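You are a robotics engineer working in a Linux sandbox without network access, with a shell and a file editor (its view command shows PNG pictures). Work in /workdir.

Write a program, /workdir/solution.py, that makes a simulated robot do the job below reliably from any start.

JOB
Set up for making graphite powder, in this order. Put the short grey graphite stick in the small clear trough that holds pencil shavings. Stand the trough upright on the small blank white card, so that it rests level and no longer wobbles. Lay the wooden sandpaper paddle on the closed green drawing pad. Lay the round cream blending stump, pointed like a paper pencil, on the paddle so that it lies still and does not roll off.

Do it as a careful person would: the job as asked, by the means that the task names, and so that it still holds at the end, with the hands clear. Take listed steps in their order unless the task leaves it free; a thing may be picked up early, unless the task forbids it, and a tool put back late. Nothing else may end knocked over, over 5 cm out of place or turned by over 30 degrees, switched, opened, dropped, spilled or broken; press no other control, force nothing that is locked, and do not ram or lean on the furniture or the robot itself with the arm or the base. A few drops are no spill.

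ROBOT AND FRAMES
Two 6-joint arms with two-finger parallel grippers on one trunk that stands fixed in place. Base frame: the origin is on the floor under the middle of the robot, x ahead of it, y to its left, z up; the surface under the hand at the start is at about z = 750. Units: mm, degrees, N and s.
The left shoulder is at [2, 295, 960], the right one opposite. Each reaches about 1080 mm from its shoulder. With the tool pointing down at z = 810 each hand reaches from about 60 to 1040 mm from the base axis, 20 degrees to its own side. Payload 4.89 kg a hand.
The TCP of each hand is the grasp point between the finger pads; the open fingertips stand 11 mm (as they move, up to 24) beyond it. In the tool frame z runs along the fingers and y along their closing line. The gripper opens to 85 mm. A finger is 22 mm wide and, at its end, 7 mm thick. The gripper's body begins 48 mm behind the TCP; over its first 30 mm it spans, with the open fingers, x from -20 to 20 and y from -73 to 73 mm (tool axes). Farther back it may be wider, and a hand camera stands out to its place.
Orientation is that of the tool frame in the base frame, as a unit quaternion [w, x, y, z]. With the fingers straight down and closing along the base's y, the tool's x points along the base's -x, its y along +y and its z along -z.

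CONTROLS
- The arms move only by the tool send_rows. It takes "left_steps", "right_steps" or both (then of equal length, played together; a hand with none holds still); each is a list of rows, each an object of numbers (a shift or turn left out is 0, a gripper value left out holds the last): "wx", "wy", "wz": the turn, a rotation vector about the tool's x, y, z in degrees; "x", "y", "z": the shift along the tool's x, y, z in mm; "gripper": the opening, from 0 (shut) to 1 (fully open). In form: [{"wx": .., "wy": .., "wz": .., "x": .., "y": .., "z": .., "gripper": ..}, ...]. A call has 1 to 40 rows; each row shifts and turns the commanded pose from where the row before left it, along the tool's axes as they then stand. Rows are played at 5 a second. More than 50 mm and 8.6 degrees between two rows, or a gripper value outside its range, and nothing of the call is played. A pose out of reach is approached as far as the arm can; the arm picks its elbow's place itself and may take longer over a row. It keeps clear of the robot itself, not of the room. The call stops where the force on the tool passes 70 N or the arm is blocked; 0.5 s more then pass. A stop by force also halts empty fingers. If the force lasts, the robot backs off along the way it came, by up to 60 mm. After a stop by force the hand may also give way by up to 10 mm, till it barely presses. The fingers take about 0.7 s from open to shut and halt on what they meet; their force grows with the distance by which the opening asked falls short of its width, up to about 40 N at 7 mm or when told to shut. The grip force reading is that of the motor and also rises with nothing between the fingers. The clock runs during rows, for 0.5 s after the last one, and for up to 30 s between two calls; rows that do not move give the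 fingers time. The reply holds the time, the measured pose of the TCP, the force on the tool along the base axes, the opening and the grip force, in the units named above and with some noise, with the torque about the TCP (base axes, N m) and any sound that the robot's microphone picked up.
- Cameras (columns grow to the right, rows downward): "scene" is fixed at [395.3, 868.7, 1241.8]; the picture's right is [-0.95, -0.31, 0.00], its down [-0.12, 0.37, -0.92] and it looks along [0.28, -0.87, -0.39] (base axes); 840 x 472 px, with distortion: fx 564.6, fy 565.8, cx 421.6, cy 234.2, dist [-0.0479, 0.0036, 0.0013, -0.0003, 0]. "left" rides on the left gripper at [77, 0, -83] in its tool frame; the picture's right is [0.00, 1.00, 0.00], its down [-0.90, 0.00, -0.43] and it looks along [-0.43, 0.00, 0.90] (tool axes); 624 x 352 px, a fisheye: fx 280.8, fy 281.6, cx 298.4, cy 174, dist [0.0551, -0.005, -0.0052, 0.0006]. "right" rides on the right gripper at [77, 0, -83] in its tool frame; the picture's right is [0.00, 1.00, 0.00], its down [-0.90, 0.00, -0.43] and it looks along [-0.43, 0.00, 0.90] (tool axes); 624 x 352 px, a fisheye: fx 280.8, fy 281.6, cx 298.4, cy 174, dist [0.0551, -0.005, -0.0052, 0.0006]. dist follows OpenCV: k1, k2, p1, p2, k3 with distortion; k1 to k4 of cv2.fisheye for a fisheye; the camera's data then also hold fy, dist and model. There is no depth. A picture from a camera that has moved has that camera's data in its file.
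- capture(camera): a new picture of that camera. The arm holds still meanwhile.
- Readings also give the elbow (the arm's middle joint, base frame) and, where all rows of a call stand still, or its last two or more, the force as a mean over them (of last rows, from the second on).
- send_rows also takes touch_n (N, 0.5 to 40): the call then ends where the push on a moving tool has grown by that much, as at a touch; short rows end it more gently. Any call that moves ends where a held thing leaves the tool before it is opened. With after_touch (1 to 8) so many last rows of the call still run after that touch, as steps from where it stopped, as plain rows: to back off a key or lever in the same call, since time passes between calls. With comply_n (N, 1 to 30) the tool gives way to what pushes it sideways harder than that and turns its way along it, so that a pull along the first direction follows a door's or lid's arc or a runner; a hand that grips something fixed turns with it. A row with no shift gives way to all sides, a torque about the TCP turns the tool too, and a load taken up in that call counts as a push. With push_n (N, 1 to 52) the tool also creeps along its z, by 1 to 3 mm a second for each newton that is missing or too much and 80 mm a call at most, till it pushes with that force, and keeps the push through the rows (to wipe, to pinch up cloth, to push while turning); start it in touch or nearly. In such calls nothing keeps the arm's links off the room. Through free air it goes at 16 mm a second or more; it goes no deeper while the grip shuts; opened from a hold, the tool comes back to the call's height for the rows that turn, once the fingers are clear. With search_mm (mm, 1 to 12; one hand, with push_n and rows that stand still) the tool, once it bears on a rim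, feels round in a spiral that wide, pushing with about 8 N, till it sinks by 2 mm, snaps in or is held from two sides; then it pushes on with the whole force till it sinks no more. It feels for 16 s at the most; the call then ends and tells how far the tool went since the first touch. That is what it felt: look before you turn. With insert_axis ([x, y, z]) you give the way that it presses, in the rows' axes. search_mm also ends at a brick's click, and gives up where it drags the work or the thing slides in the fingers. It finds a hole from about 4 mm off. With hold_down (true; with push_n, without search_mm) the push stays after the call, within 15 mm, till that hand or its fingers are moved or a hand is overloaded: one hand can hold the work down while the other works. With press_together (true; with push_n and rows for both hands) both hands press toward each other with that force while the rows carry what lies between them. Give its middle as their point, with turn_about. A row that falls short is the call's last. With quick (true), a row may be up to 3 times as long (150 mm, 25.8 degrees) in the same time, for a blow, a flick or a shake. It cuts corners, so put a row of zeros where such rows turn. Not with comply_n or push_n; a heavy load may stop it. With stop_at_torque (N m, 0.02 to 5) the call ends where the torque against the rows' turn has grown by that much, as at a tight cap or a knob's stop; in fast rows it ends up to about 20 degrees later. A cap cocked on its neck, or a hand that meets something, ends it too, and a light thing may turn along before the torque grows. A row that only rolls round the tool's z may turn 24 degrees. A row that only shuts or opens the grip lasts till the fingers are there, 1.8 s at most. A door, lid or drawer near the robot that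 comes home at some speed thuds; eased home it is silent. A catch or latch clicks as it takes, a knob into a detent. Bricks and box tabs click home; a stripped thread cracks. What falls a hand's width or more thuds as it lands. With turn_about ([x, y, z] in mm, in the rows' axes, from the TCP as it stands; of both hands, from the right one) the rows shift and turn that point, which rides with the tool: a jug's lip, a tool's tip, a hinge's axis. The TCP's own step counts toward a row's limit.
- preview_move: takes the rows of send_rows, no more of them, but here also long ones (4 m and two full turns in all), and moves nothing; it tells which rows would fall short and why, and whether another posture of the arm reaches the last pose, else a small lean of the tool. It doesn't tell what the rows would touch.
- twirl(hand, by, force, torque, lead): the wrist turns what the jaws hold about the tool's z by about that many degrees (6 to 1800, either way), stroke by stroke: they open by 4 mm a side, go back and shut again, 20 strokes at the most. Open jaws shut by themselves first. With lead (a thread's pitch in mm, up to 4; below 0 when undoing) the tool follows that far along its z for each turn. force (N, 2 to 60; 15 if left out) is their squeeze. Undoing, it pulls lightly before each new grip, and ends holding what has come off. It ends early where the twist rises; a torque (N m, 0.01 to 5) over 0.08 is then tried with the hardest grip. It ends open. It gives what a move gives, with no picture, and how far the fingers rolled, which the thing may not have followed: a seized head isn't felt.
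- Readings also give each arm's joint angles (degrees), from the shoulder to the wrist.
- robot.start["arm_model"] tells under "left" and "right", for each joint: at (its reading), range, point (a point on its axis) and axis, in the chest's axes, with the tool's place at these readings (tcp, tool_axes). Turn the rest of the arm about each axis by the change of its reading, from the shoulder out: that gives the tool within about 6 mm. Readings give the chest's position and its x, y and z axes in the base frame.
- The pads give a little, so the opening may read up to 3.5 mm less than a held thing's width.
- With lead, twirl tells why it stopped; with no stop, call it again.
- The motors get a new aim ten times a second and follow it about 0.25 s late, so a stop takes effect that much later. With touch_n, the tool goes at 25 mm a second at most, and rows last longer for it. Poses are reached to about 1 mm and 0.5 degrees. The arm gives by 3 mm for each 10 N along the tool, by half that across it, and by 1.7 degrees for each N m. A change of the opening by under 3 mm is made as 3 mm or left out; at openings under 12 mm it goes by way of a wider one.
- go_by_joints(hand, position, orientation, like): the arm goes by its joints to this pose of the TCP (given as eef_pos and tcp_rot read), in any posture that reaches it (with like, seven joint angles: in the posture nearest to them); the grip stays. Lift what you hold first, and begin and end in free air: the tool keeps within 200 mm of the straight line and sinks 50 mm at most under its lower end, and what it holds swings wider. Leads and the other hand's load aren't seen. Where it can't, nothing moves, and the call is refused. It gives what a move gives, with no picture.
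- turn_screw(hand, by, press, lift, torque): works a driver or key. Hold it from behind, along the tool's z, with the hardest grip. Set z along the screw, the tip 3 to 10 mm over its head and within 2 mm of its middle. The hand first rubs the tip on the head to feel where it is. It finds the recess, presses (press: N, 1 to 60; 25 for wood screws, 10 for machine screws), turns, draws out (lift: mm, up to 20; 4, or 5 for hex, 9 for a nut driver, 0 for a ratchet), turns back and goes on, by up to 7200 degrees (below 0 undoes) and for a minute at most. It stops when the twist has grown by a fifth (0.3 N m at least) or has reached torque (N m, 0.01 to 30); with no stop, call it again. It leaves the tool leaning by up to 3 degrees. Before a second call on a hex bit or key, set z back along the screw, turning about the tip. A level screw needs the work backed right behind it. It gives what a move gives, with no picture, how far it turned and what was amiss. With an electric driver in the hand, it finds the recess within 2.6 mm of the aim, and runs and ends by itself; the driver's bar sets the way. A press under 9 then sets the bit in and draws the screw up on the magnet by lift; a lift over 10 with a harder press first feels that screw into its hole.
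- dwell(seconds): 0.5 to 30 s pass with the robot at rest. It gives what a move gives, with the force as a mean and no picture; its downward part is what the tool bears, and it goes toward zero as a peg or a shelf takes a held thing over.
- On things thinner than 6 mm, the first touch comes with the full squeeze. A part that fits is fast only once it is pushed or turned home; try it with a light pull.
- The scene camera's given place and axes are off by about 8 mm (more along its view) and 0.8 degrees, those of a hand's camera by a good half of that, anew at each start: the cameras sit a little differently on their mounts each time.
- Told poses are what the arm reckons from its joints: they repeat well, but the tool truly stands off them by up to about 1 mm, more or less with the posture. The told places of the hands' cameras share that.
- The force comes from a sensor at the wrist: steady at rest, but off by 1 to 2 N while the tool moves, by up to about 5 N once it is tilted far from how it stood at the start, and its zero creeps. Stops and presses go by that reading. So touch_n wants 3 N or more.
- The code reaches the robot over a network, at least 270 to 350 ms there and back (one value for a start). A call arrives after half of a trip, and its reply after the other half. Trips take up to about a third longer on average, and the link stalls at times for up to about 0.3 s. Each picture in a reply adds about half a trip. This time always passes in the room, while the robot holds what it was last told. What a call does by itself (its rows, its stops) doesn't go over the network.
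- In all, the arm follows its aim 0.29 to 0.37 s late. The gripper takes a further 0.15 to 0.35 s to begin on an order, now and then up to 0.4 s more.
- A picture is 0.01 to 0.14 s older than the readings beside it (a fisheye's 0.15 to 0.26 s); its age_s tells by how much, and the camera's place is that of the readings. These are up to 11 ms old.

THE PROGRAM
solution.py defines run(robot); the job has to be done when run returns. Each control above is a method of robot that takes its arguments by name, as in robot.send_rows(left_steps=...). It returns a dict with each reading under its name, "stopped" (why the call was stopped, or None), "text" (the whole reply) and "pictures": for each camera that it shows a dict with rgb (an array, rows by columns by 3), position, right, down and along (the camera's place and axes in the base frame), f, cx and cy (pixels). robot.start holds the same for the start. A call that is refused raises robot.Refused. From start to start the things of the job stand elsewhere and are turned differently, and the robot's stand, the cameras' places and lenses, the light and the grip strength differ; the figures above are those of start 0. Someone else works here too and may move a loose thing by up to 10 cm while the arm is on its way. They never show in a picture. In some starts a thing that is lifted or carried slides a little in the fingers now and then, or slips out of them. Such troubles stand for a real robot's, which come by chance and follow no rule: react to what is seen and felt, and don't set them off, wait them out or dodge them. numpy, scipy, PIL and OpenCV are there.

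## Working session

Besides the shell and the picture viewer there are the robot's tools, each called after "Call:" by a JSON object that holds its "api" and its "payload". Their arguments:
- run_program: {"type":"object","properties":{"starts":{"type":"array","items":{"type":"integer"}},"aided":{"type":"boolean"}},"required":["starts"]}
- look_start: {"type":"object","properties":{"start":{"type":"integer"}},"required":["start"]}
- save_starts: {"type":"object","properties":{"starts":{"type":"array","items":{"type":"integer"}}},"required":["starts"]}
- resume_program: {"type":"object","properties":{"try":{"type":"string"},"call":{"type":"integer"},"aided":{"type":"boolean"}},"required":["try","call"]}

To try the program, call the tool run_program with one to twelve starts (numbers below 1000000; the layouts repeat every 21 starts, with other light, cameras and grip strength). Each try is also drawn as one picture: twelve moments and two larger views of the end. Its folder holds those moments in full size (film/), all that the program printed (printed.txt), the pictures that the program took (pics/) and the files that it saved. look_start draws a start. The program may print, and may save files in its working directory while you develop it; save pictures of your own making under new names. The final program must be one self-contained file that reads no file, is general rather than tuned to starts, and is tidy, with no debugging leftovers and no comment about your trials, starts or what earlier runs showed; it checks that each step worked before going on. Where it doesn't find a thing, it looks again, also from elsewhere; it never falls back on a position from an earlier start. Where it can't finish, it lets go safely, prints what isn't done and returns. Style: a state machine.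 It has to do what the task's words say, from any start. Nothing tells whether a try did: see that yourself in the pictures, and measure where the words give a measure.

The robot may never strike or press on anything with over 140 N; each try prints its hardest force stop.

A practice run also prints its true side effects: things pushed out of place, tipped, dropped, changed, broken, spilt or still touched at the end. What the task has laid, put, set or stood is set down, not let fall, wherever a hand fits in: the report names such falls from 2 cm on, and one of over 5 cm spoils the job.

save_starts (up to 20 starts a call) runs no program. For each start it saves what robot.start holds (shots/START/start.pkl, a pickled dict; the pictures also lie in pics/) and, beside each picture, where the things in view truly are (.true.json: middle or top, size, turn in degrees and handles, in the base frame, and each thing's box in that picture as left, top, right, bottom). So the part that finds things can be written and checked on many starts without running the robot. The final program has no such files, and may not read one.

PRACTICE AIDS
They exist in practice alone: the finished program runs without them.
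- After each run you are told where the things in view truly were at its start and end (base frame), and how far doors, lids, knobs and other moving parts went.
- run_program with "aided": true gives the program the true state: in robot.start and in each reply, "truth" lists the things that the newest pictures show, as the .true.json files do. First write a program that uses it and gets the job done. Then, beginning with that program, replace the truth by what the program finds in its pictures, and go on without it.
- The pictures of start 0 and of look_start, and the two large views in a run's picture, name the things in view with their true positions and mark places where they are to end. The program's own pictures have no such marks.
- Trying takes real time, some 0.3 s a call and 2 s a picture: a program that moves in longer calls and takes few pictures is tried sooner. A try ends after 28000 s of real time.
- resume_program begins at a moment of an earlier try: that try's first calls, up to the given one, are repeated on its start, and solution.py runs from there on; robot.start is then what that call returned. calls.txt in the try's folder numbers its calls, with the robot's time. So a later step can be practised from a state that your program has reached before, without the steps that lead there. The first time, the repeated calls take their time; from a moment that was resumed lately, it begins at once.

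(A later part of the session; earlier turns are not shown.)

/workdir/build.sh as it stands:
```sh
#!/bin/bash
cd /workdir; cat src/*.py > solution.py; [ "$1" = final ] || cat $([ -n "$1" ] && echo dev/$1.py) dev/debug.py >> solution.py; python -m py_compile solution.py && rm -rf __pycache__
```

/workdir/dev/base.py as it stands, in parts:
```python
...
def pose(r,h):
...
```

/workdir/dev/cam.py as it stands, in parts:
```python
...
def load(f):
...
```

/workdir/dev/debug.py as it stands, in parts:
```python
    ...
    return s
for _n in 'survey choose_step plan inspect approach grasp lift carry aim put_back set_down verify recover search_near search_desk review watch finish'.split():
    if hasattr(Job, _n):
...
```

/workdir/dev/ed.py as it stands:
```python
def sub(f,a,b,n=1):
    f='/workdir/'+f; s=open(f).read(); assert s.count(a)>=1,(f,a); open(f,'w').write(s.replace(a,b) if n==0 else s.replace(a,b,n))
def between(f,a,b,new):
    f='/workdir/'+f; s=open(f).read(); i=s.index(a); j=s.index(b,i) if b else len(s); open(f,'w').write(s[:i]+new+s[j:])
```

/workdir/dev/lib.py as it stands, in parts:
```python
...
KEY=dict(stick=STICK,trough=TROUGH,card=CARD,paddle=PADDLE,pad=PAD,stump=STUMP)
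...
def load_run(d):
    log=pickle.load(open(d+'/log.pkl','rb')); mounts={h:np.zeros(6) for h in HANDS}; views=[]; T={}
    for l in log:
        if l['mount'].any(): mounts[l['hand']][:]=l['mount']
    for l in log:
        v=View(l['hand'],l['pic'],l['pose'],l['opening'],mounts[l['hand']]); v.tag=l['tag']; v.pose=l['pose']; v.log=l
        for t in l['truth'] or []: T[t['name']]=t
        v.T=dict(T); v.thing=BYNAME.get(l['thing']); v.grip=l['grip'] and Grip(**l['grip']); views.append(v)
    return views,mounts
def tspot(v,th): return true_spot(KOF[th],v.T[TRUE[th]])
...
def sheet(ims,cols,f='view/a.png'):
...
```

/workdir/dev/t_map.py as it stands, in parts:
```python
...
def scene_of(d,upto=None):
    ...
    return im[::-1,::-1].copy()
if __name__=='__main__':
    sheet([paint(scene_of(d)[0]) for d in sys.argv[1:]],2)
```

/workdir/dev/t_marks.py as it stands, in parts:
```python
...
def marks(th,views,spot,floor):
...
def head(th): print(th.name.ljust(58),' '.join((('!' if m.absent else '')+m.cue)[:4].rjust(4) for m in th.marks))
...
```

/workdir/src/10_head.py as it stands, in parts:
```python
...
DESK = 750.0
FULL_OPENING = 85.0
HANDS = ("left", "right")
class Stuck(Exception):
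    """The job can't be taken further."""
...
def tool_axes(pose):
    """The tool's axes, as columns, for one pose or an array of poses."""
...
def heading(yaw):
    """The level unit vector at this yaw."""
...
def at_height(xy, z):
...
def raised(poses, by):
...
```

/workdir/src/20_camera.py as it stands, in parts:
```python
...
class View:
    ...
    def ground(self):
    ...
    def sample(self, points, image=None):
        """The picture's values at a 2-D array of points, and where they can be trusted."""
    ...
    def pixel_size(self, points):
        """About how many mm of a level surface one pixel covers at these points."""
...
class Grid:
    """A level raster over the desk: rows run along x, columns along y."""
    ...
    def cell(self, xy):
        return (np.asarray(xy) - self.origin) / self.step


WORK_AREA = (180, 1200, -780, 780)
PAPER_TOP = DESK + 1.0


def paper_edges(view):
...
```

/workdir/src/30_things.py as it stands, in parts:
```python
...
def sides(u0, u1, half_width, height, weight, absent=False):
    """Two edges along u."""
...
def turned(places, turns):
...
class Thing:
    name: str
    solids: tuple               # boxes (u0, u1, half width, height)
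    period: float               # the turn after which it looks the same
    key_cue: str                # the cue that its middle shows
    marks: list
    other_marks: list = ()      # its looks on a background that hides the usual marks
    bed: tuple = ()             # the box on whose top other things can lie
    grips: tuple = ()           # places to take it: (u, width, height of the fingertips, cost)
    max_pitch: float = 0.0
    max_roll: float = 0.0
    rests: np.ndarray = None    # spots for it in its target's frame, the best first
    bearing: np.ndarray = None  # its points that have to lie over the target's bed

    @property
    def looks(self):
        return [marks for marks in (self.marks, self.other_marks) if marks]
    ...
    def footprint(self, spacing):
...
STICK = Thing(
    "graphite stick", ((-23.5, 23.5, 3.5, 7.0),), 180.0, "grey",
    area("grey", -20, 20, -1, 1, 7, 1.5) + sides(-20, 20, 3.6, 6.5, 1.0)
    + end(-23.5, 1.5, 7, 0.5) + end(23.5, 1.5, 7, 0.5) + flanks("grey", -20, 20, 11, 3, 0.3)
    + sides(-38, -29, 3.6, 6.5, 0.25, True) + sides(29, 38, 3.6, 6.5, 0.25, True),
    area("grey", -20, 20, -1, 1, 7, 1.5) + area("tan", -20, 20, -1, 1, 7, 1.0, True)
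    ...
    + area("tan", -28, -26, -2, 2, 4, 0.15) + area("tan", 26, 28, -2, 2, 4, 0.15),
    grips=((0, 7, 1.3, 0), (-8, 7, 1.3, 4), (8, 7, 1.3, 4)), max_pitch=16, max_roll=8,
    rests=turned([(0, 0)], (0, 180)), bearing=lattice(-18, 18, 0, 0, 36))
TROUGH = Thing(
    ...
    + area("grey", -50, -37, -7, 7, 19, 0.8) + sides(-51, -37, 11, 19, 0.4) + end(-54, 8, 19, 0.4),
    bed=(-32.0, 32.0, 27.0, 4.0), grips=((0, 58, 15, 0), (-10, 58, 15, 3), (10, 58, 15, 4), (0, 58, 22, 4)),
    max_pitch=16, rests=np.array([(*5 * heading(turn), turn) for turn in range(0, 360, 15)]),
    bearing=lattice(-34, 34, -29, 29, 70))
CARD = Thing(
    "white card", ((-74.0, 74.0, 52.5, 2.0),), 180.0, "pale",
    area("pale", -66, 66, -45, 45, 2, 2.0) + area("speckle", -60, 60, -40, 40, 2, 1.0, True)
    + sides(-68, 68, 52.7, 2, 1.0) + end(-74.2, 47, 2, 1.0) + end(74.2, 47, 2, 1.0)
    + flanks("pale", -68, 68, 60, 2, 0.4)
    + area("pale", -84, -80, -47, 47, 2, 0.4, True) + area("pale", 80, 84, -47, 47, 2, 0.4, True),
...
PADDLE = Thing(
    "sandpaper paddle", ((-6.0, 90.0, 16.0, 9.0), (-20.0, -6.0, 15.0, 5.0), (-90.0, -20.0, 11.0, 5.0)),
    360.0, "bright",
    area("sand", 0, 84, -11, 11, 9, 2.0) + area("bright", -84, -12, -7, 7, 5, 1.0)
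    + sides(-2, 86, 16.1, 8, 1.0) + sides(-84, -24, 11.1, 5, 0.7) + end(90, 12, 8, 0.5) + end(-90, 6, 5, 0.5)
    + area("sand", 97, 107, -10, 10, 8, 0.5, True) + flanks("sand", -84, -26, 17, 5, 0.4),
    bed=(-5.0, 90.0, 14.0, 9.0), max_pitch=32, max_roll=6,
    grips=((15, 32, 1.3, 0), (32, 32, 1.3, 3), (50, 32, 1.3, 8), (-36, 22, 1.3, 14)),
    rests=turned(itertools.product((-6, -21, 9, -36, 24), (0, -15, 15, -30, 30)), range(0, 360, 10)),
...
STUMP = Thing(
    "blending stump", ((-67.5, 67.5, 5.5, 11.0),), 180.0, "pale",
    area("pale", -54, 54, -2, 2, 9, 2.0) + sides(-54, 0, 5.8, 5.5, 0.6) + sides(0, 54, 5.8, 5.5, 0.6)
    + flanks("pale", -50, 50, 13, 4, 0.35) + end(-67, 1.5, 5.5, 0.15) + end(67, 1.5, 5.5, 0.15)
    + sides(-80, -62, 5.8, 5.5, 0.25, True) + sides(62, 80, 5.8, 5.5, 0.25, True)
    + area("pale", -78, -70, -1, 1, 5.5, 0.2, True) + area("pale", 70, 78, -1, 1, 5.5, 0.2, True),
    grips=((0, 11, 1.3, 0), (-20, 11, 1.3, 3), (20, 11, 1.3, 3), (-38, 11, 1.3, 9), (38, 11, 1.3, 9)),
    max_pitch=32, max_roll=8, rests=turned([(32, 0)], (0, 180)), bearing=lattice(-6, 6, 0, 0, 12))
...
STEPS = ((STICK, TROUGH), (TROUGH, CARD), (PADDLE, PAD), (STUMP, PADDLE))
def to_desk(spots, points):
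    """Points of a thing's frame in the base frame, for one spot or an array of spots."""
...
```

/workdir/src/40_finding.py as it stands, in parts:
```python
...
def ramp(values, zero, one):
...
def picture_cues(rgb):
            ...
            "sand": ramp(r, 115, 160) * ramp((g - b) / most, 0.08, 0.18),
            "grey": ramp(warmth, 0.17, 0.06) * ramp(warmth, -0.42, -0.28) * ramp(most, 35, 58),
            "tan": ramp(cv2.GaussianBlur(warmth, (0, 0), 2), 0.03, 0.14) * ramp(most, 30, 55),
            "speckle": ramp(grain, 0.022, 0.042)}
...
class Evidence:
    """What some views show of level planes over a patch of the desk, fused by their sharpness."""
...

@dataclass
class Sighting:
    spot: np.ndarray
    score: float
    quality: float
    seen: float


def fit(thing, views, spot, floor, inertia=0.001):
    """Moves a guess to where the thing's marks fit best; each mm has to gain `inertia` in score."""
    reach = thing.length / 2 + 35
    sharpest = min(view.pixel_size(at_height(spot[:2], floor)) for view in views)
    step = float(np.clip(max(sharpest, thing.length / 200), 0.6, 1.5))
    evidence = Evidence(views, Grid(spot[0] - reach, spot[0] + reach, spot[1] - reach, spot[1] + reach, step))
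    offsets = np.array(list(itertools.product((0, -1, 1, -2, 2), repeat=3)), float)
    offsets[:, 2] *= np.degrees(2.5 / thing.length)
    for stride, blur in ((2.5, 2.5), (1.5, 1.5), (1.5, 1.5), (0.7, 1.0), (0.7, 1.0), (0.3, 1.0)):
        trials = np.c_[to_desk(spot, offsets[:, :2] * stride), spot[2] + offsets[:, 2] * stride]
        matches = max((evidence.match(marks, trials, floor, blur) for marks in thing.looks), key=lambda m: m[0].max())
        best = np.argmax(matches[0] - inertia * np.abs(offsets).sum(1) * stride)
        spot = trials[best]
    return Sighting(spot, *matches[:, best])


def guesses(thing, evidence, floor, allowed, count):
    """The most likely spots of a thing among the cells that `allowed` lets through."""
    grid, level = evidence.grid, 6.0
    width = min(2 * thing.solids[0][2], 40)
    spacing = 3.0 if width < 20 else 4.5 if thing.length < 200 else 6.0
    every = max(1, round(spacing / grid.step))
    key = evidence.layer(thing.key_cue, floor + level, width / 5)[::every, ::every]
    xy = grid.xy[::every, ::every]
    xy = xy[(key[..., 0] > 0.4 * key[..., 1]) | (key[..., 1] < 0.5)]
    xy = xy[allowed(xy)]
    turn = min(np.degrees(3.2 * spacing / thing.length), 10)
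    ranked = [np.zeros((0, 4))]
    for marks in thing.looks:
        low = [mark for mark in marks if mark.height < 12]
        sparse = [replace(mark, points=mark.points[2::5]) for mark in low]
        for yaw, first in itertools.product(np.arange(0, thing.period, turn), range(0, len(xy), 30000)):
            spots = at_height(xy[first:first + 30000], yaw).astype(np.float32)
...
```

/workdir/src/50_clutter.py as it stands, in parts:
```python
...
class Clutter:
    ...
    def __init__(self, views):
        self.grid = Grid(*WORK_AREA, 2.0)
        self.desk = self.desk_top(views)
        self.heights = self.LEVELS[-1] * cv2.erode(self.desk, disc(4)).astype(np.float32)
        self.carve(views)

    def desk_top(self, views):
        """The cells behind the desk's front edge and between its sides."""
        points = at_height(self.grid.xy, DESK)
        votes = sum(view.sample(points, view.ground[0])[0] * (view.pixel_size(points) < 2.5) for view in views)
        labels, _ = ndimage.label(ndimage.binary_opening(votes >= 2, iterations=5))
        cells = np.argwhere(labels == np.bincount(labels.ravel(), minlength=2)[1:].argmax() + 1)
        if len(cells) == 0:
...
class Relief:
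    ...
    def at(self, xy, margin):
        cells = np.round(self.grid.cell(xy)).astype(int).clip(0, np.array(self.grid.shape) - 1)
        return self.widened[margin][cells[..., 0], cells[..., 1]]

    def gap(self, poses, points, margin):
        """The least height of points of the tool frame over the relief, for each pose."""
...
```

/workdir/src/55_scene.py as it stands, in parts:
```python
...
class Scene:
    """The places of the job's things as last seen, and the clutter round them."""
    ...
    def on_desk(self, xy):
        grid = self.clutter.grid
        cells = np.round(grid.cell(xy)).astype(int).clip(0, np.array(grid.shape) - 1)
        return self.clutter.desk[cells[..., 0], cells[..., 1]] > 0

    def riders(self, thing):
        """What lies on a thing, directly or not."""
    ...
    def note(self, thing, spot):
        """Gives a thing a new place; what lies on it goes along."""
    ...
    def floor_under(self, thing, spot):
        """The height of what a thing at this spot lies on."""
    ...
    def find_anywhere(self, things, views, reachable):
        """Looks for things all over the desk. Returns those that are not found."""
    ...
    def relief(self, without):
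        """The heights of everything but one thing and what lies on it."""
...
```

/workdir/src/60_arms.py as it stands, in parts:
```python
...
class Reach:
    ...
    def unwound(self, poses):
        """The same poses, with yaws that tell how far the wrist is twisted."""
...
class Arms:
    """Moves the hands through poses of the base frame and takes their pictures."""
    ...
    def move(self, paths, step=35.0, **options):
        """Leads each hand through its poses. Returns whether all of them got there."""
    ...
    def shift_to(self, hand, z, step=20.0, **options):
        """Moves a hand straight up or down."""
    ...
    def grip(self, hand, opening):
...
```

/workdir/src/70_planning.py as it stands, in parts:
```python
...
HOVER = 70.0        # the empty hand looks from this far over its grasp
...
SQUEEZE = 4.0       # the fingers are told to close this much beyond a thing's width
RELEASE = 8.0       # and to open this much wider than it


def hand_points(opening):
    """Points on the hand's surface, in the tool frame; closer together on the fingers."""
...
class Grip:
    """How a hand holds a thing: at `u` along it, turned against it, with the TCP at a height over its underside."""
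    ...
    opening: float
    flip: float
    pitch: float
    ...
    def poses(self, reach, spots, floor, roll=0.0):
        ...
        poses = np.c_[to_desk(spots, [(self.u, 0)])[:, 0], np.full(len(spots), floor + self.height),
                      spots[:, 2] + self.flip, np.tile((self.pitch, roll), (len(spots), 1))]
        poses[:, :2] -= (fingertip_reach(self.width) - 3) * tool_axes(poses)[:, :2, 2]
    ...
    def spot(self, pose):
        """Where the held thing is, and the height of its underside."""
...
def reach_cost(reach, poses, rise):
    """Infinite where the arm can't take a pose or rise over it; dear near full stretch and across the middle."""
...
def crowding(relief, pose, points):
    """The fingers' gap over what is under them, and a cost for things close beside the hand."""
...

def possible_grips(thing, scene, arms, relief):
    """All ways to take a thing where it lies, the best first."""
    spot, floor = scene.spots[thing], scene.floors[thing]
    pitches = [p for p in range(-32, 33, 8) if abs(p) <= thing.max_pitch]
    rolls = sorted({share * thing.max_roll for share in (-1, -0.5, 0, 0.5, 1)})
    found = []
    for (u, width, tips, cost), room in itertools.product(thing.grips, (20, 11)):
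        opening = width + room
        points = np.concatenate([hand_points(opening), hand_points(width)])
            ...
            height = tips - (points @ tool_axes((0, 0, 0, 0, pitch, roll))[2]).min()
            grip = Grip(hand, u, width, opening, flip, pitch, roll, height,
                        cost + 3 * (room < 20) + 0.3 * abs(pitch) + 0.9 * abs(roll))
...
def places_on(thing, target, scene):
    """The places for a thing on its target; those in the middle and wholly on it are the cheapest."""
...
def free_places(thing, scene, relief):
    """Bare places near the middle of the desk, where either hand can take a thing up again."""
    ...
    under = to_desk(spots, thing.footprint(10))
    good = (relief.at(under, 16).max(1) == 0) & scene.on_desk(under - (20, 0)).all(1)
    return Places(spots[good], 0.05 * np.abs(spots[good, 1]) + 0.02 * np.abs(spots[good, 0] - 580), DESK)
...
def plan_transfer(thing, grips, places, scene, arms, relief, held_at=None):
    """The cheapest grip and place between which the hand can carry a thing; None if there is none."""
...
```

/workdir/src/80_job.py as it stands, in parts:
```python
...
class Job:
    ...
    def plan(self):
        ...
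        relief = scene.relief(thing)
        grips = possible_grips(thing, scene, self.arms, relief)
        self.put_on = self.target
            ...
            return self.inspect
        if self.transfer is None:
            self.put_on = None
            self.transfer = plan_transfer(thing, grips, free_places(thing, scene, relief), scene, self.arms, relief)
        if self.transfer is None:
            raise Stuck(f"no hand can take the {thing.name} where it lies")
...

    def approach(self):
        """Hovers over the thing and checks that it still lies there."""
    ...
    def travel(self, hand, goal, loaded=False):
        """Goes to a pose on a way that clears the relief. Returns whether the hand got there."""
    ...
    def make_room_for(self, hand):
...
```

```bash
cd /workdir && cat > dev/t_false.py <<'E'
import sys; sys.path.insert(0,'dev')
from lib import *
def crop(views,th,spot,floor,label,size=170):
    X=at_height(spot[:2],floor)
    v=min(views,key=lambda v:v.pixel_size(X)+9*(not v.sample(X[None,None])[1][0,0]))
    g=Grid(spot[0]-th.length*.8,spot[0]+th.length*.8,spot[1]-th.length*.8,spot[1]+th.length*.8,th.length*1.6/size)
    im=cv2.resize(v.sample(at_height(g.xy,floor+5))[0][...,::-1].astype(np.uint8),(size,size))
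    b=th.solids[0]; c=g.cell(to_desk(spot,[(b[0],-b[2]),(b[1],-b[2]),(b[1],b[2]),(b[0],b[2])]))
    for p in c: cv2.circle(im,tuple(int(x) for x in p[::-1]),1,(0,0,255),-1)
    cv2.putText(im,label,(2,12),0,.45,(0,255,0)); return im
if __name__=='__main__':
  ims={th:[] for th in (STICK,STUMP,CARD,PADDLE)}
  for d in sys.argv[1:]:
    views,m=load_run(d); views=views[:16]; sc=Scene(views)
    old=Scene.best_sighting
    def bs(self,th,vs,c,known=None):
        ss=sorted([fit(th,vs,s,self.floor_under(th,s)) for s in c],key=lambda s:-s.score); tr=tspot(views[15],th)
        bad=[s for s in ss if np.linalg.norm(s.spot[:2]-tr[:2])>25]
        if th in ims:
            for s in bad[:3 if th is STICK else 2 if th is STUMP else 1]: ims[th].append(crop(vs,th,s.spot,DESK,'%.2f %d,%d'%(s.score,*s.spot[:2])))
        return ss[0]
    Scene.best_sighting=bs
    sc.find_anywhere(THINGS,views,lambda xy: np.minimum(np.hypot(xy[...,0]-60,xy[...,1]-420),np.hypot(xy[...,0]-60,xy[...,1]+420))<1080); Scene.best_sighting=old
  sheet(sum(ims.values(),[]),9)
E
python dev/t_false.py runs/008_start{0,4} runs/009_start{2,3,7,8}
```

```text
(no output)
```

View /workdir/view/a.png

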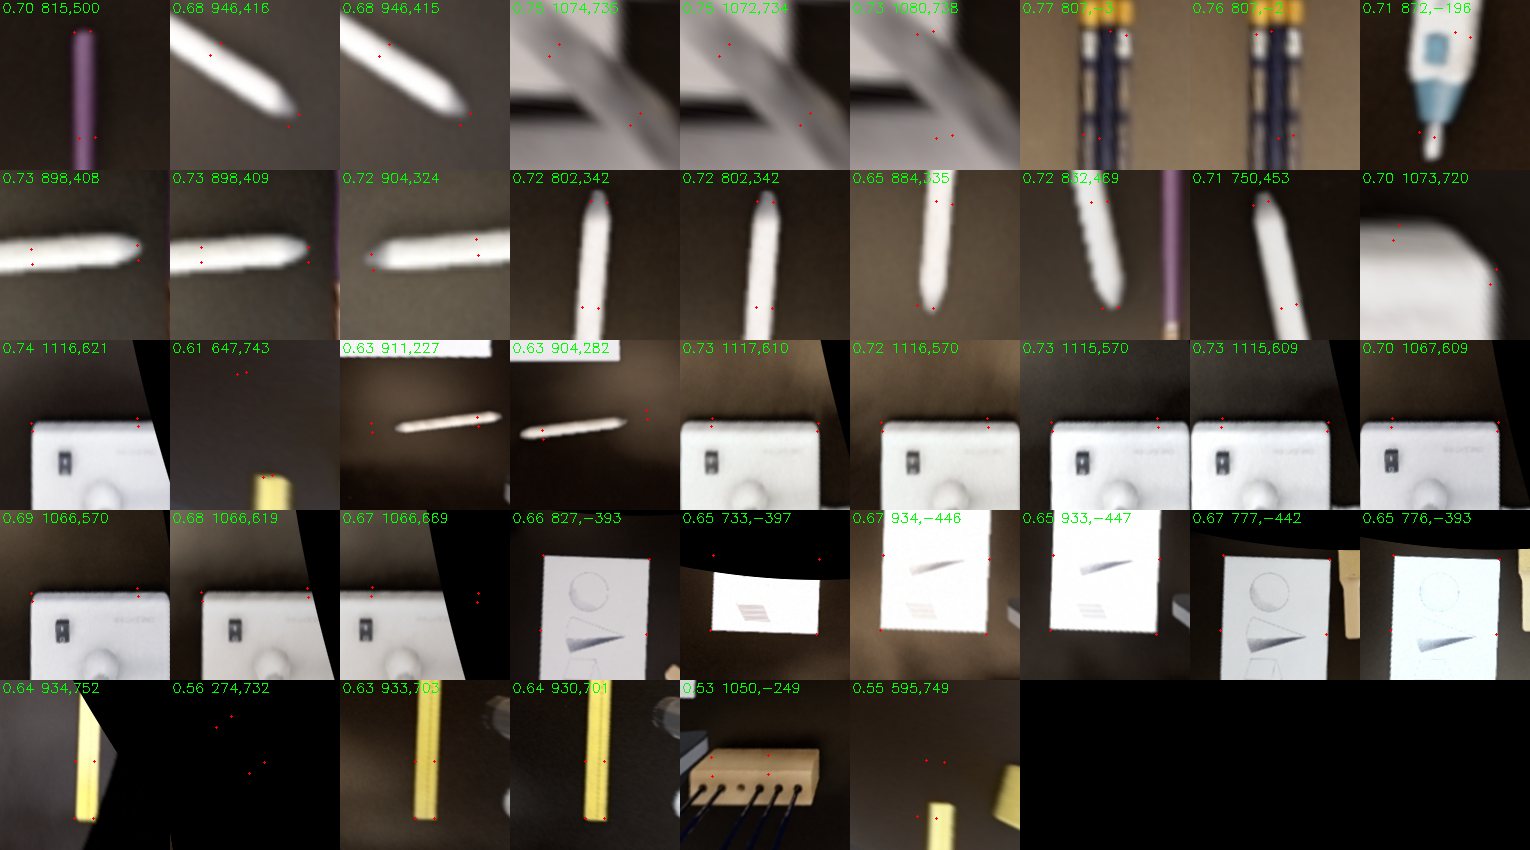

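```bash
cd /workdir && python - <<'E'
import sys; sys.path.insert(0,'/workdir/dev')
from ed import *
f='src/30_things.py'
sub(f,"# places to take it: (u, width, height of the fingertips, cost)","# ways to take it: (u, turn of the hand, width, height of the fingertips, cost)")
sub(f,"""    grips=((0, 7, 1.3, 0), (-8, 7, 1.3, 4), (8, 7, 1.3, 4)), max_pitch=16, max_roll=8,
    rests=turned([(0, 0)], (0, 180)),""","""    grips=((0, 0, 7, 1.3, 0), (-8, 0, 7, 1.3, 4), (8, 0, 7, 1.3, 4), (0, 90, 47, 1.3, 16)), max_pitch=24, max_roll=8,
    rests=turned([(0, 0)], range(0, 360, 15)),""")
sub(f,"""    bed=(-32.0, 32.0, 27.0, 4.0), grips=((0, 58, 15, 0), (-10, 58, 15, 3), (10, 58, 15, 4), (0, 58, 22, 4)),
    max_pitch=16, rests""","""    bed=(-32.0, 32.0, 27.0, 4.0), max_pitch=16,
    grips=((0, 0, 58, 15, 0), (-10, 0, 58, 15, 3), (10, 0, 58, 15, 4), (0, 0, 58, 22, 4), (0, 90, 68, 22, 20)),
    rests""")
sub(f,"grips=((15, 32, 1.3, 0), (32, 32, 1.3, 3), (50, 32, 1.3, 8), (-36, 22, 1.3, 14))","grips=((15, 0, 32, 1.3, 0), (32, 0, 32, 1.3, 3), (50, 0, 32, 1.3, 8), (-36, 0, 22, 1.3, 14))")
sub(f,"grips=((0, 11, 1.3, 0), (-20, 11, 1.3, 3), (20, 11, 1.3, 3), (-38, 11, 1.3, 9), (38, 11, 1.3, 9)),","grips=tuple((u, 0, 11, 1.3, cost) for u, cost in ((0, 0), (-20, 3), (20, 3), (-38, 9), (38, 9))),")
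f='src/70_planning.py'
sub(f,"    flip: float","    turn: float"); sub(f,"self.flip","self.turn",0)
sub(f,'''def possible_grips(thing, scene, arms, relief):
    """All ways to take a thing where it lies, the best first."""
    spot, floor = scene.spots[thing], scene.floors[thing]
''','''def possible_grips(thing, spot, floor, arms, relief):
    """All ways to take a thing at this spot, the best first."""
''')
sub(f,"""    for (u, width, tips, cost), room in itertools.product(thing.grips, (20, 11)):
        opening = width + room""","""    for (u, turn, width, tips, cost), room in itertools.product(thing.grips, (20, 11)):
        opening = min(width + room, FULL_OPENING)""")
sub(f,"Grip(hand, u, width, opening, flip, pitch","Grip(hand, u, width, opening, turn + flip, pitch")
sub(f,"good = (relief.at(under, 16).max(1) == 0) & scene.on_desk(under - (20, 0)).all(1)","good = ((relief.at(under, 16) == 0) & scene.clutter.grid.at(scene.clutter.bare, under)).all(1)\n    good &= scene.on_desk(under - (40, 0)).all(1)")
s=open('/workdir/'+f).read()+'''

@dataclass
class Stroke:
    """The fingertips draw a thing sideways, from behind it or pressing on its top."""
    hand: str
    start: np.ndarray
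    shift: np.ndarray
    on_top: bool
    cost: float


def plan_stroke(thing, scene, arms):
    """The best stroke that brings a thing to where a hand can take it; None if there is none."""
    spot, floor = scene.spots[thing], scene.floors[thing]
    others, everything, points = scene.relief(thing), scene.relief(None), hand_points(STROKE_OPENING)
    middle, half_width = to_desk(spot, [(thing.grips[0][0], 0)])[0], thing.solids[0][2]
    offsets = [0] * thing.flat_top + list(half_width + np.arange(6, 30, 4))
    strokes = []
    for yaw, length in itertools.product((spot[2] - 90, spot[2] + 90), (70, 40)):
        shift = -length * heading(yaw)
        way = to_desk(spot + np.outer(np.linspace(0.3, 1, 8), np.r_[shift, 0]), thing.footprint(7))
        if others.at(way, 3).max() > floor - DESK + 1 or not scene.on_desk(way - (20, 0)).all():
            continue
        grips = possible_grips(thing, spot + np.r_[shift, 0], floor, arms, others)
        worth = grips[0].cost if grips else 100 + 0.2 * shift[0]
        for hand, flip, pitch, offset in itertools.product(HANDS, (0, 180), (8, 24, 40), offsets):
            angles = (yaw + flip, -pitch if flip else pitch, 0)
            placed = points @ tool_axes((0, 0, 0, *angles)).T
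            edge = placed[placed[:, 2] < placed[:, 2].min() + 0.1].mean(0)
            contact = np.r_[middle + offset * heading(yaw), floor + (1.5 if offset else thing.height)]
            path = arms.reach[hand].unwound([np.r_[contact - edge + np.r_[share * shift, 0], angles]
                                             for share in np.linspace(0, 1, 8)])
            cost = (worth + reach_cost(arms.reach[hand], path, HOVER - 20).max() + 0.1 * pitch
                    + (0.1 * offset if offset else 12) + crowding(others, path[0], points)[1])
            if (np.isfinite(cost) and others.gap(path, points, 3).min() > -0.5
                    and everything.gap(path[:1], points, 3)[0] > -0.5):
                strokes.append(Stroke(hand, path[0], shift, not offset, cost))
    return min(strokes, key=lambda stroke: stroke.cost, default=None)
'''
open('/workdir/'+f,'w').write(s)
sub(f,"RELEASE = 8.0       # and to open this much wider than it\n","RELEASE = 8.0       # and to open this much wider than it\nSTROKE_OPENING = 26.0\n")
f='src/30_things.py'
sub(f,"    max_roll: float = 0.0\n","    max_roll: float = 0.0\n    flat_top: bool = False\n")
sub(f,"max_pitch=24, max_roll=8,\n    rests","\n    max_pitch=24, max_roll=8, flat_top=True, rests")
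sub(f,"16)), \n","16)),\n")
sub(f,"max_pitch=32, max_roll=6,","max_pitch=32, max_roll=6, flat_top=True,")
sub('src/20_camera.py',"""        return (np.asarray(xy) - self.origin) / self.step
""","""        return (np.asarray(xy) - self.origin) / self.step

    def at(self, image, xy):
        \"\"\"The values of an image of this raster in the cells nearest to these places.\"\"\"
        cells = np.round(self.cell(xy)).astype(int).clip(0, np.array(self.shape) - 1)
        return image[cells[..., 0], cells[..., 1]]
""")
f='src/50_clutter.py'
sub(f,"""        cells = np.round(self.grid.cell(xy)).astype(int).clip(0, np.array(self.grid.shape) - 1)
        return self.widened[margin][cells[..., 0], cells[..., 1]]""","        return self.grid.at(self.widened[margin], xy)")
sub(f,"""        self.desk = self.desk_top(views)
""","""        points = at_height(self.grid.xy, DESK)
        self.bare = sum(view.sample(points, view.ground[0])[0] * (view.pixel_size(points) < 2.5) for view in views) >= 2
        self.desk = self.desk_top()
""")
between(f,"    def desk_top(self, views):","        cells = np.argwhere(labels",'''    def desk_top(self):
        """The cells behind the desk's front edge and between its sides."""
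        labels, _ = ndimage.label(ndimage.binary_opening(self.bare, iterations=5))
''')
between('src/55_scene.py',"        grid = self.clutter.grid\n","    def riders","        return self.clutter.grid.at(self.clutter.desk, xy) > 0\n\n")
f='src/80_job.py'
sub(f,"possible_grips(thing, scene, self.arms, relief)","possible_grips(thing, scene.spots[thing], scene.floors[thing], self.arms, relief)")
sub(f,"""        if self.transfer is None:
            raise Stuck(f"no hand can take the {thing.name} where it lies")
        return self.approach
""","""        return self.draw_out if self.transfer is None else self.approach
""")
sub(f,"    def approach(self):",'''    def draw_out(self):
        """Slides a thing that is hemmed in or too far off to where it can be taken."""
        arms, stroke = self.arms, plan_stroke(self.thing, self.scene, self.arms)
        if stroke is None:
            raise Stuck(f"no hand can take the {self.thing.name} where it lies")
        hand, start = stroke.hand, stroke.start
        self.make_room_for(hand)
        arms.grip(hand, STROKE_OPENING)
        if self.travel(hand, raised(start, HOVER - 20)):
            if arms.shift_to(hand, start[2] + 6, 5.0, touch_n=5):
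                arms.shift_to(hand, start[2] - 3 * stroke.on_top, 1.0, touch_n=3)
            if arms.pose[hand][2] < start[2] + 3:
                arms.shift_to(hand, arms.pose[hand][2] - 1.2 * stroke.on_top)
                arms.move({hand: arms.pose[hand] + np.r_[stroke.shift, 0, 0, 0, 0]}, 4.0, touch_n=12)
                arms.shift_to(hand, start[2] + 4)
                self.scene.note(self.thing, self.scene.spots[self.thing] + np.r_[arms.pose[hand][:2] - start[:2], 0])
            arms.shift_to(hand, start[2] + HOVER - 20, 8.0)
        self.sought = self.thing
        return self.search_near

    def approach(self):''')
sub('dev/debug.py',"plan inspect approach","plan inspect draw_out approach")
sub('dev/lib.py',"v.grip=l['grip'] and Grip(**l['grip'])","v.grip=l['grip'] and Grip(**{('turn' if k=='flip' else k):x for k,x in l['grip'].items()})")
# sharper marks
sub('src/40_finding.py','''ramp(warmth, -0.42, -0.28) * ramp(most, 35, 58),''','''ramp(warmth, -0.42, -0.28) * ramp(most, 35, 58)
            * ramp(least, 190, 150) * ramp((r - g) / most, 0.24, 0.12),''')
E
cat > dev/t_plan.py <<'E'
import sys; sys.path.insert(0,'dev')
from lib import *
from t_map import scene_of
class R: pass
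def arms_of(s):
    r=R(); r.start=pickle.load(open(f'shots/{s%21}/start.pkl','rb')); return Arms(r)
if __name__=='__main__':
  for d in sys.argv[1:]:
    sc,views=scene_of(d); arms=arms_of(int(d.split('start')[1])); print(d)
    for th,ta in STEPS:
      for attempt in range(3):
        t=time.time(); rel=sc.relief(th); g=possible_grips(th,sc.spots[th],sc.floors[th],arms,rel); tr=plan_transfer(th,g,places_on(th,ta,sc),sc,arms,rel); k=''
        if not tr: tr=plan_transfer(th,g,free_places(th,sc,rel),sc,arms,rel); k='RELAY'
        if not tr:
            st=plan_stroke(th,sc,arms); print('  ',th.name,st,'%.1fs'%(time.time()-t))
            if st: sc.note(th,sc.spots[th]+np.r_[st.shift,0])
            continue
        print('  ',KOF[th],k,len(g),'%.1fs'%(time.time()-t),tr.grip.hand,tr.grip.u,tr.grip.opening,round(float(tr.grip.cost),1),round(float(tr.cost),1),tr.pick.round(),tr.put.round())
        sc.note(th,tr.grip.spot(tr.put)[0])
        if not k: break
E
python dev/t_plan.py runs/008_start{0,1} runs/009_start{2,3}; python dev/t_map.py runs/009_start{2,3,7,10}; python dev/t_find.py runs/008_start{0,1,4,6} runs/009_start{2,3,7,8,10} | cut -d'|' -f3,6
```

```text
runs/008_start0
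   stick  79 0.5s right 8 27 10.8 25.5 [ 617. -522.  778. -151.  -16.    0.] [ 486. -410.  782. -143.  -16.    0.]
   trough  130 0.3s right 0 78 0.0 4.3 [ 497. -402.  784.   67.    0.   -0.] [ 551. -117.  786.   -4.    0.    0.]
   paddle  156 0.9s right 15 52 10.2 21.4 [ 992. -210.  779.   52.   16.   -6.] [598. 164. 789.  45.  16.   0.]
   stump  700 0.9s left 0 31 0.0 5.6 [920. 376. 776.  57.   0.   0.] [614. 180. 795.  45.   0.   0.]
runs/008_start1
   stick  312 0.5s right 0 27 0.0 14.7 [ 651. -456.  776.  -19.    0.    0.] [ 522. -329.  780.    0.    0.    0.]
   trough  168 0.3s right 0 78 0.0 3.3 [ 522. -329.  784.  -30.    0.   -0.] [ 587. -130.  786.   13.    0.    0.]
   sandpaper paddle Stroke(hand='right', start=array([ 964.33, -275.55,  784.46,    5.  ,   40.  ,    0.  ]), shift=array([-69.73,  -6.1 ]), on_top=True, cost=np.float64(25.0)) 1.5s
   paddle  716 2.1s right 15 52 2.4 23.2 [ 902. -284.  776.  -85.   -8.    0.] [533. 363. 786. -92.  -8.   0.]
   stump  354 0.7s left 0 31 0.0 7.0 [866. 532. 776.  19.   0.   0.] [532. 349. 795.  88.   0.   0.]
runs/009_start2
   stick  1034 0.7s right 0 27 0.0 14.8 [ 485. -297.  776.  -69.    0.    0.] [ 492. -391.  780. -107.    0.    0.]
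   trough  136 0.3s right 0 78 0.0 5.6 [ 492. -391.  784.   43.    0.   -0.] [584.  85. 786.  78.   0.   0.]
   paddle  840 2.2s right 15 52 0.0 17.5 [ 714. -358.  775.  -68.    0.    0.] [519. 333. 785. -82.   0.   0.]
   stump  80 0.7s left -38 31 18.2 25.0 [965. 297. 778.  44.  24.   0.] [523. 304. 797.  98.  24.   0.]
runs/009_start3
   stick  22 0.5s right 8 18 30.4 45.2 [ 712. -512.  780.   16.  -24.   -8.] [ 546. -411.  784.    6.  -24.    0.]
   trough  76 0.3s right 0 78 0.0 4.6 [ 529. -413.  784.  -24.    0.   -0.] [550. -29. 786.   7.   0.   0.]
   paddle  684 1.6s right 15 52 0.0 12.5 [ 802. -296.  775.   25.    0.    0.] [565. 189. 785.  43.   0.   0.]
   stump  896 0.9s left 0 31 0.0 6.2 [900. 365. 776. -86.   0.   0.] [ 578.  201.  795. -137.    0.    0.]
 trough #0/6 0.72 vs 0.38 | stick #0/6 0.75 vs 0.62
 trough #0/6 0.71 vs 0.37 | stick #0/6 0.85 vs 0.65
 trough #0/6 0.73 vs 0.35 | stick #1/6 0.85 vs 0.75
 trough #0/6 0.76 vs 0.38 | stick #0/6 0.86 vs 0.63
 trough #0/6 0.72 vs 0.35 | stick #0/6 0.84 vs 0.77
 trough #0/6 0.73 vs 0.37 | stick #0/6 0.85 vs 0.65
 trough #0/6 0.73 vs 0.37 | stick #0/6 0.85 vs 0.61
 trough #0/6 0.74 vs 0.40 | stick #0/6 0.83 vs 0.66
 trough #0/6 0.70 vs 0.38 | stick #0/6 0.81 vs 0.60
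```

View /workdir/view/a.png

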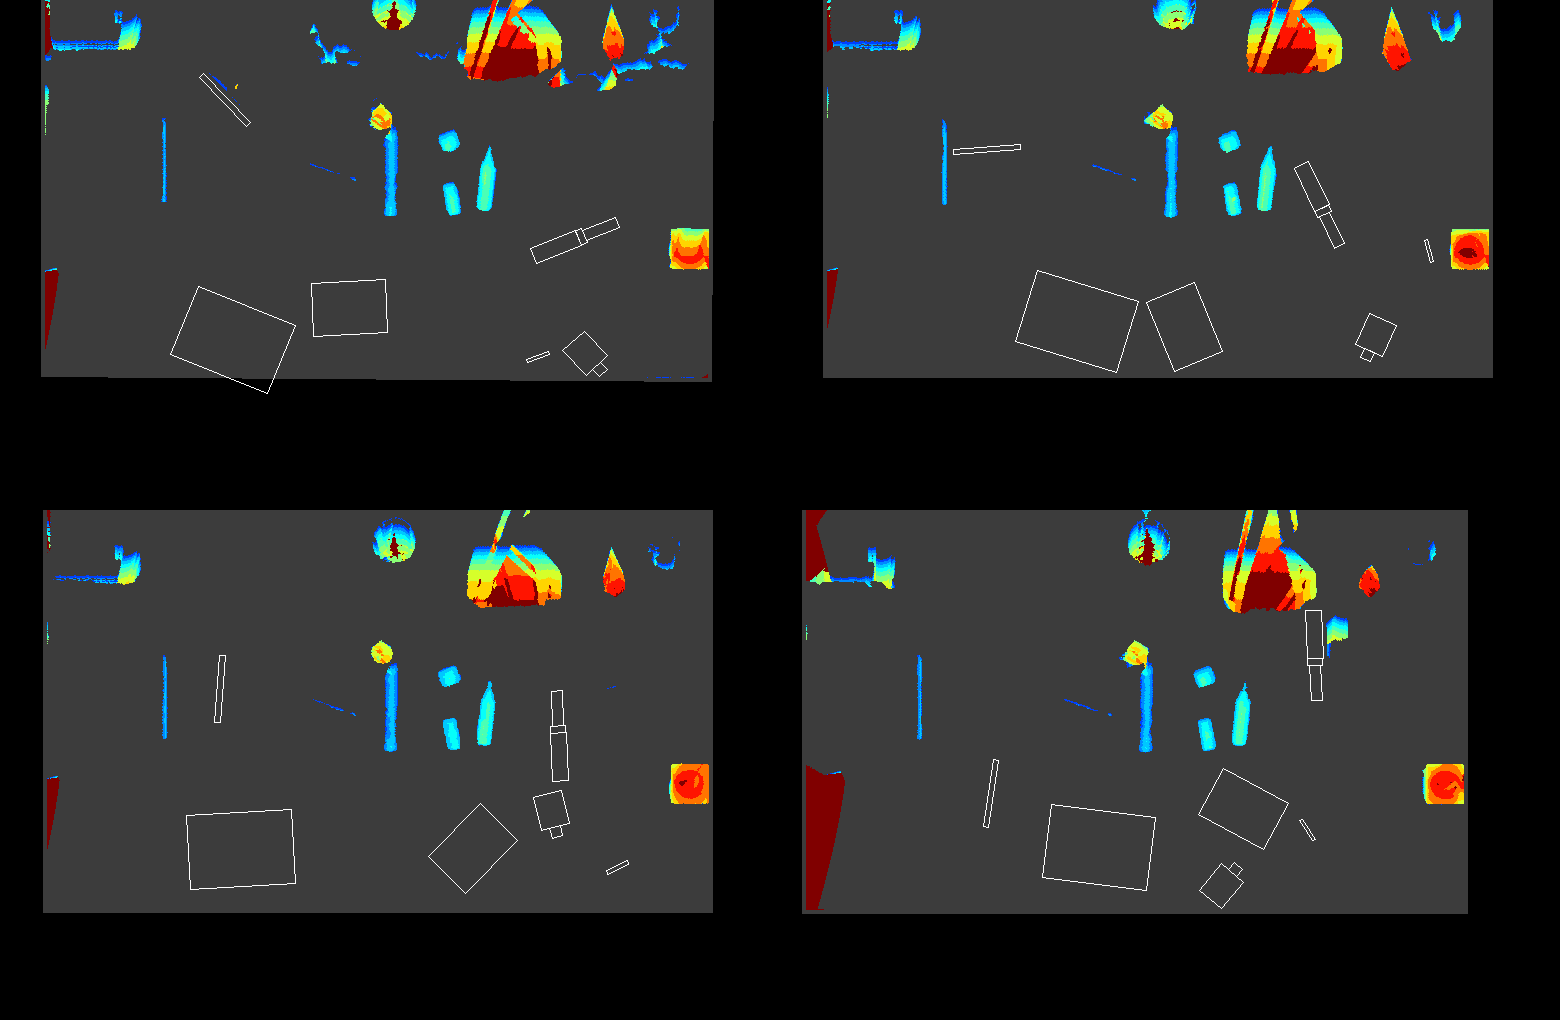

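```bash
cd /workdir && cat > dev/t_both.py <<'E'
import sys; sys.path.insert(0,'dev')
from lib import *
from t_marks import marks,head
th=KEY[sys.argv[1]]; head(th); good=[];bad=[]
for d in sys.argv[2:]:
    views,m=load_run(d); views=views[:16]; sc=Scene(views); tr=tspot(views[15],th)
    ev=Evidence(views,Grid(*WORK_AREA,1.5))
    c=guesses(th,ev,DESK,lambda xy: sc.on_desk(xy)&(np.minimum(np.hypot(xy[...,0]-60,xy[...,1]-420),np.hypot(xy[...,0]-60,xy[...,1]+420))<1080),6)
    ss=sorted([fit(th,views,s,DESK) for s in c],key=lambda s:-s.score)
    good.append(d[-7:].ljust(18)+marks(th,views,tr,DESK))
    for s in [s for s in ss if np.linalg.norm(s.spot[:2]-tr[:2])>25][:1]: bad.append((d[-7:]+' %d,%d'%tuple(s.spot[:2])).ljust(18)+marks(th,views,s.spot,DESK))
print('\n'.join(good+['']+bad))
E
python dev/t_both.py stick runs/008_start{0,1,4} runs/009_start{2,3,8} & python dev/t_both.py stump runs/008_start{0,1,6} runs/009_start{2,3,8} > /tmp/b.txt; wait; cat /tmp/b.txt
```

```text
graphite stick                                             grey edge edge edge edge !gre !gre !edg !edg !edg !edg
_start0           s0.75 q0.75 v1.00 [0.4 0.3 0. ]        82   70   66   29   47   99   91   87   93  100  100
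_start1           s0.84 q0.84 v1.00 [-0.7 -0.   0. ]     99   77   78   54   46   98  100  100  100   98  100
_start4           s0.85 q0.85 v1.00 [ 0.4 -0.3  0. ]     94   83   79   60   53   99  100   92  100   99  100
_start2           s0.84 q0.84 v1.00 [-0.7  1.1  0. ]     94   79   72   60   50  100  100  100  100  100  100
_start3           s0.86 q0.86 v1.00 [0. 0. 0.]           99   83   81   45   54   94   97   96  100  100  100
_start8           s0.83 q0.83 v1.00 [ 0.4 -0.   0. ]     93   79   75   58   58   92   91  100   90   99   99

_start0 476,-438  s0.62 q0.62 v1.00 [0. 0. 0.]           58    0    2   12    5   73   79  100  100   93   90
_start1 751,2     s0.65 q0.65 v1.00 [0. 0. 0.]           65   30   27   54    0   62   90  100  100   49   92
_start4 1074,735  s0.75 q0.75 v1.00 [0. 0. 0.]           97   39   16    0    0   30   30   60   97   70   83
_start2 807,-3    s0.77 q0.77 v1.00 [0. 0. 0.]           66   33   39    0    0   81   81   47   53   50   94
_start3 788,0     s0.65 q0.65 v1.00 [0. 0. 0.]           50    0    0   14    1   62   94  100   99   99   96
_start8 482,-199  s0.66 q0.66 v1.00 [0. 0. 0.]           64    4    2    0    7   73   64  100  100  100  100
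blending stump                                             pale edge edge edge edge !pal !pal edge edge !edg !edg !edg !edg !pal !pal
_start0           s0.85 q0.85 v1.00 [ 0.7 -0.8  0. ]    100   70   81   73   74   94  100   26   37  100   97   97   96   54  100
_start1           s0.85 q0.85 v1.00 [-0.7  0.3  0. ]    100   77   78   70   76   96   93   21   34   84   76   92   91   98   98
_start6           s0.85 q0.85 v1.00 [0.7 0.  0. ]        99   77   57   78   64  100   96   40   40   89   90   96   96  100  100
_start2           s0.89 q0.89 v1.00 [ 0.7 -0.7 -0.3]     97   83   88   71   83   96  100   42   48   89   85   92   89  100   99
_start3           s0.86 q0.86 v1.00 [-0.   0.3  0.3]     98   74   73   76   70  100   95   37   30   98  100   93   92  100  100
_start8           s0.87 q0.87 v1.00 [-0.7 -0.   0. ]    100   78   72   73   74   97   98   32   26  100   95   94   91   95  100

_start0 1116,621  s0.75 q0.75 v1.00 [0. 0. 0.]           98   83   86   75   76    0  100   68    0  100  100   48   64  100   75
_start1 1065,610  s0.71 q0.71 v1.00 [0. 0. 0.]           98   81   65   63   93    0  100    0   41   41   72  100   97   61   98
_start6 1066,621  s0.74 q0.74 v1.00 [ 0.3 -0.   0. ]     96   74   84   78   71    0  100   52    0  100  100   79   49  100   77
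_start2 1117,610  s0.73 q0.73 v1.00 [0. 0. 0.]           96   80   76   83   81    0  100    0   43   47   61  100  100   54  100
_start3 1115,570  s0.73 q0.73 v1.00 [0. 0. 0.]           98   81   86   76   71    0  100   53    0  100   99   55   59  100   49
_start8 1066,619  s0.68 q0.68 v1.00 [ 0.  0. -0.]        81   73   79   81   69    0  100   62    0  100  100   53   18  100   75
```

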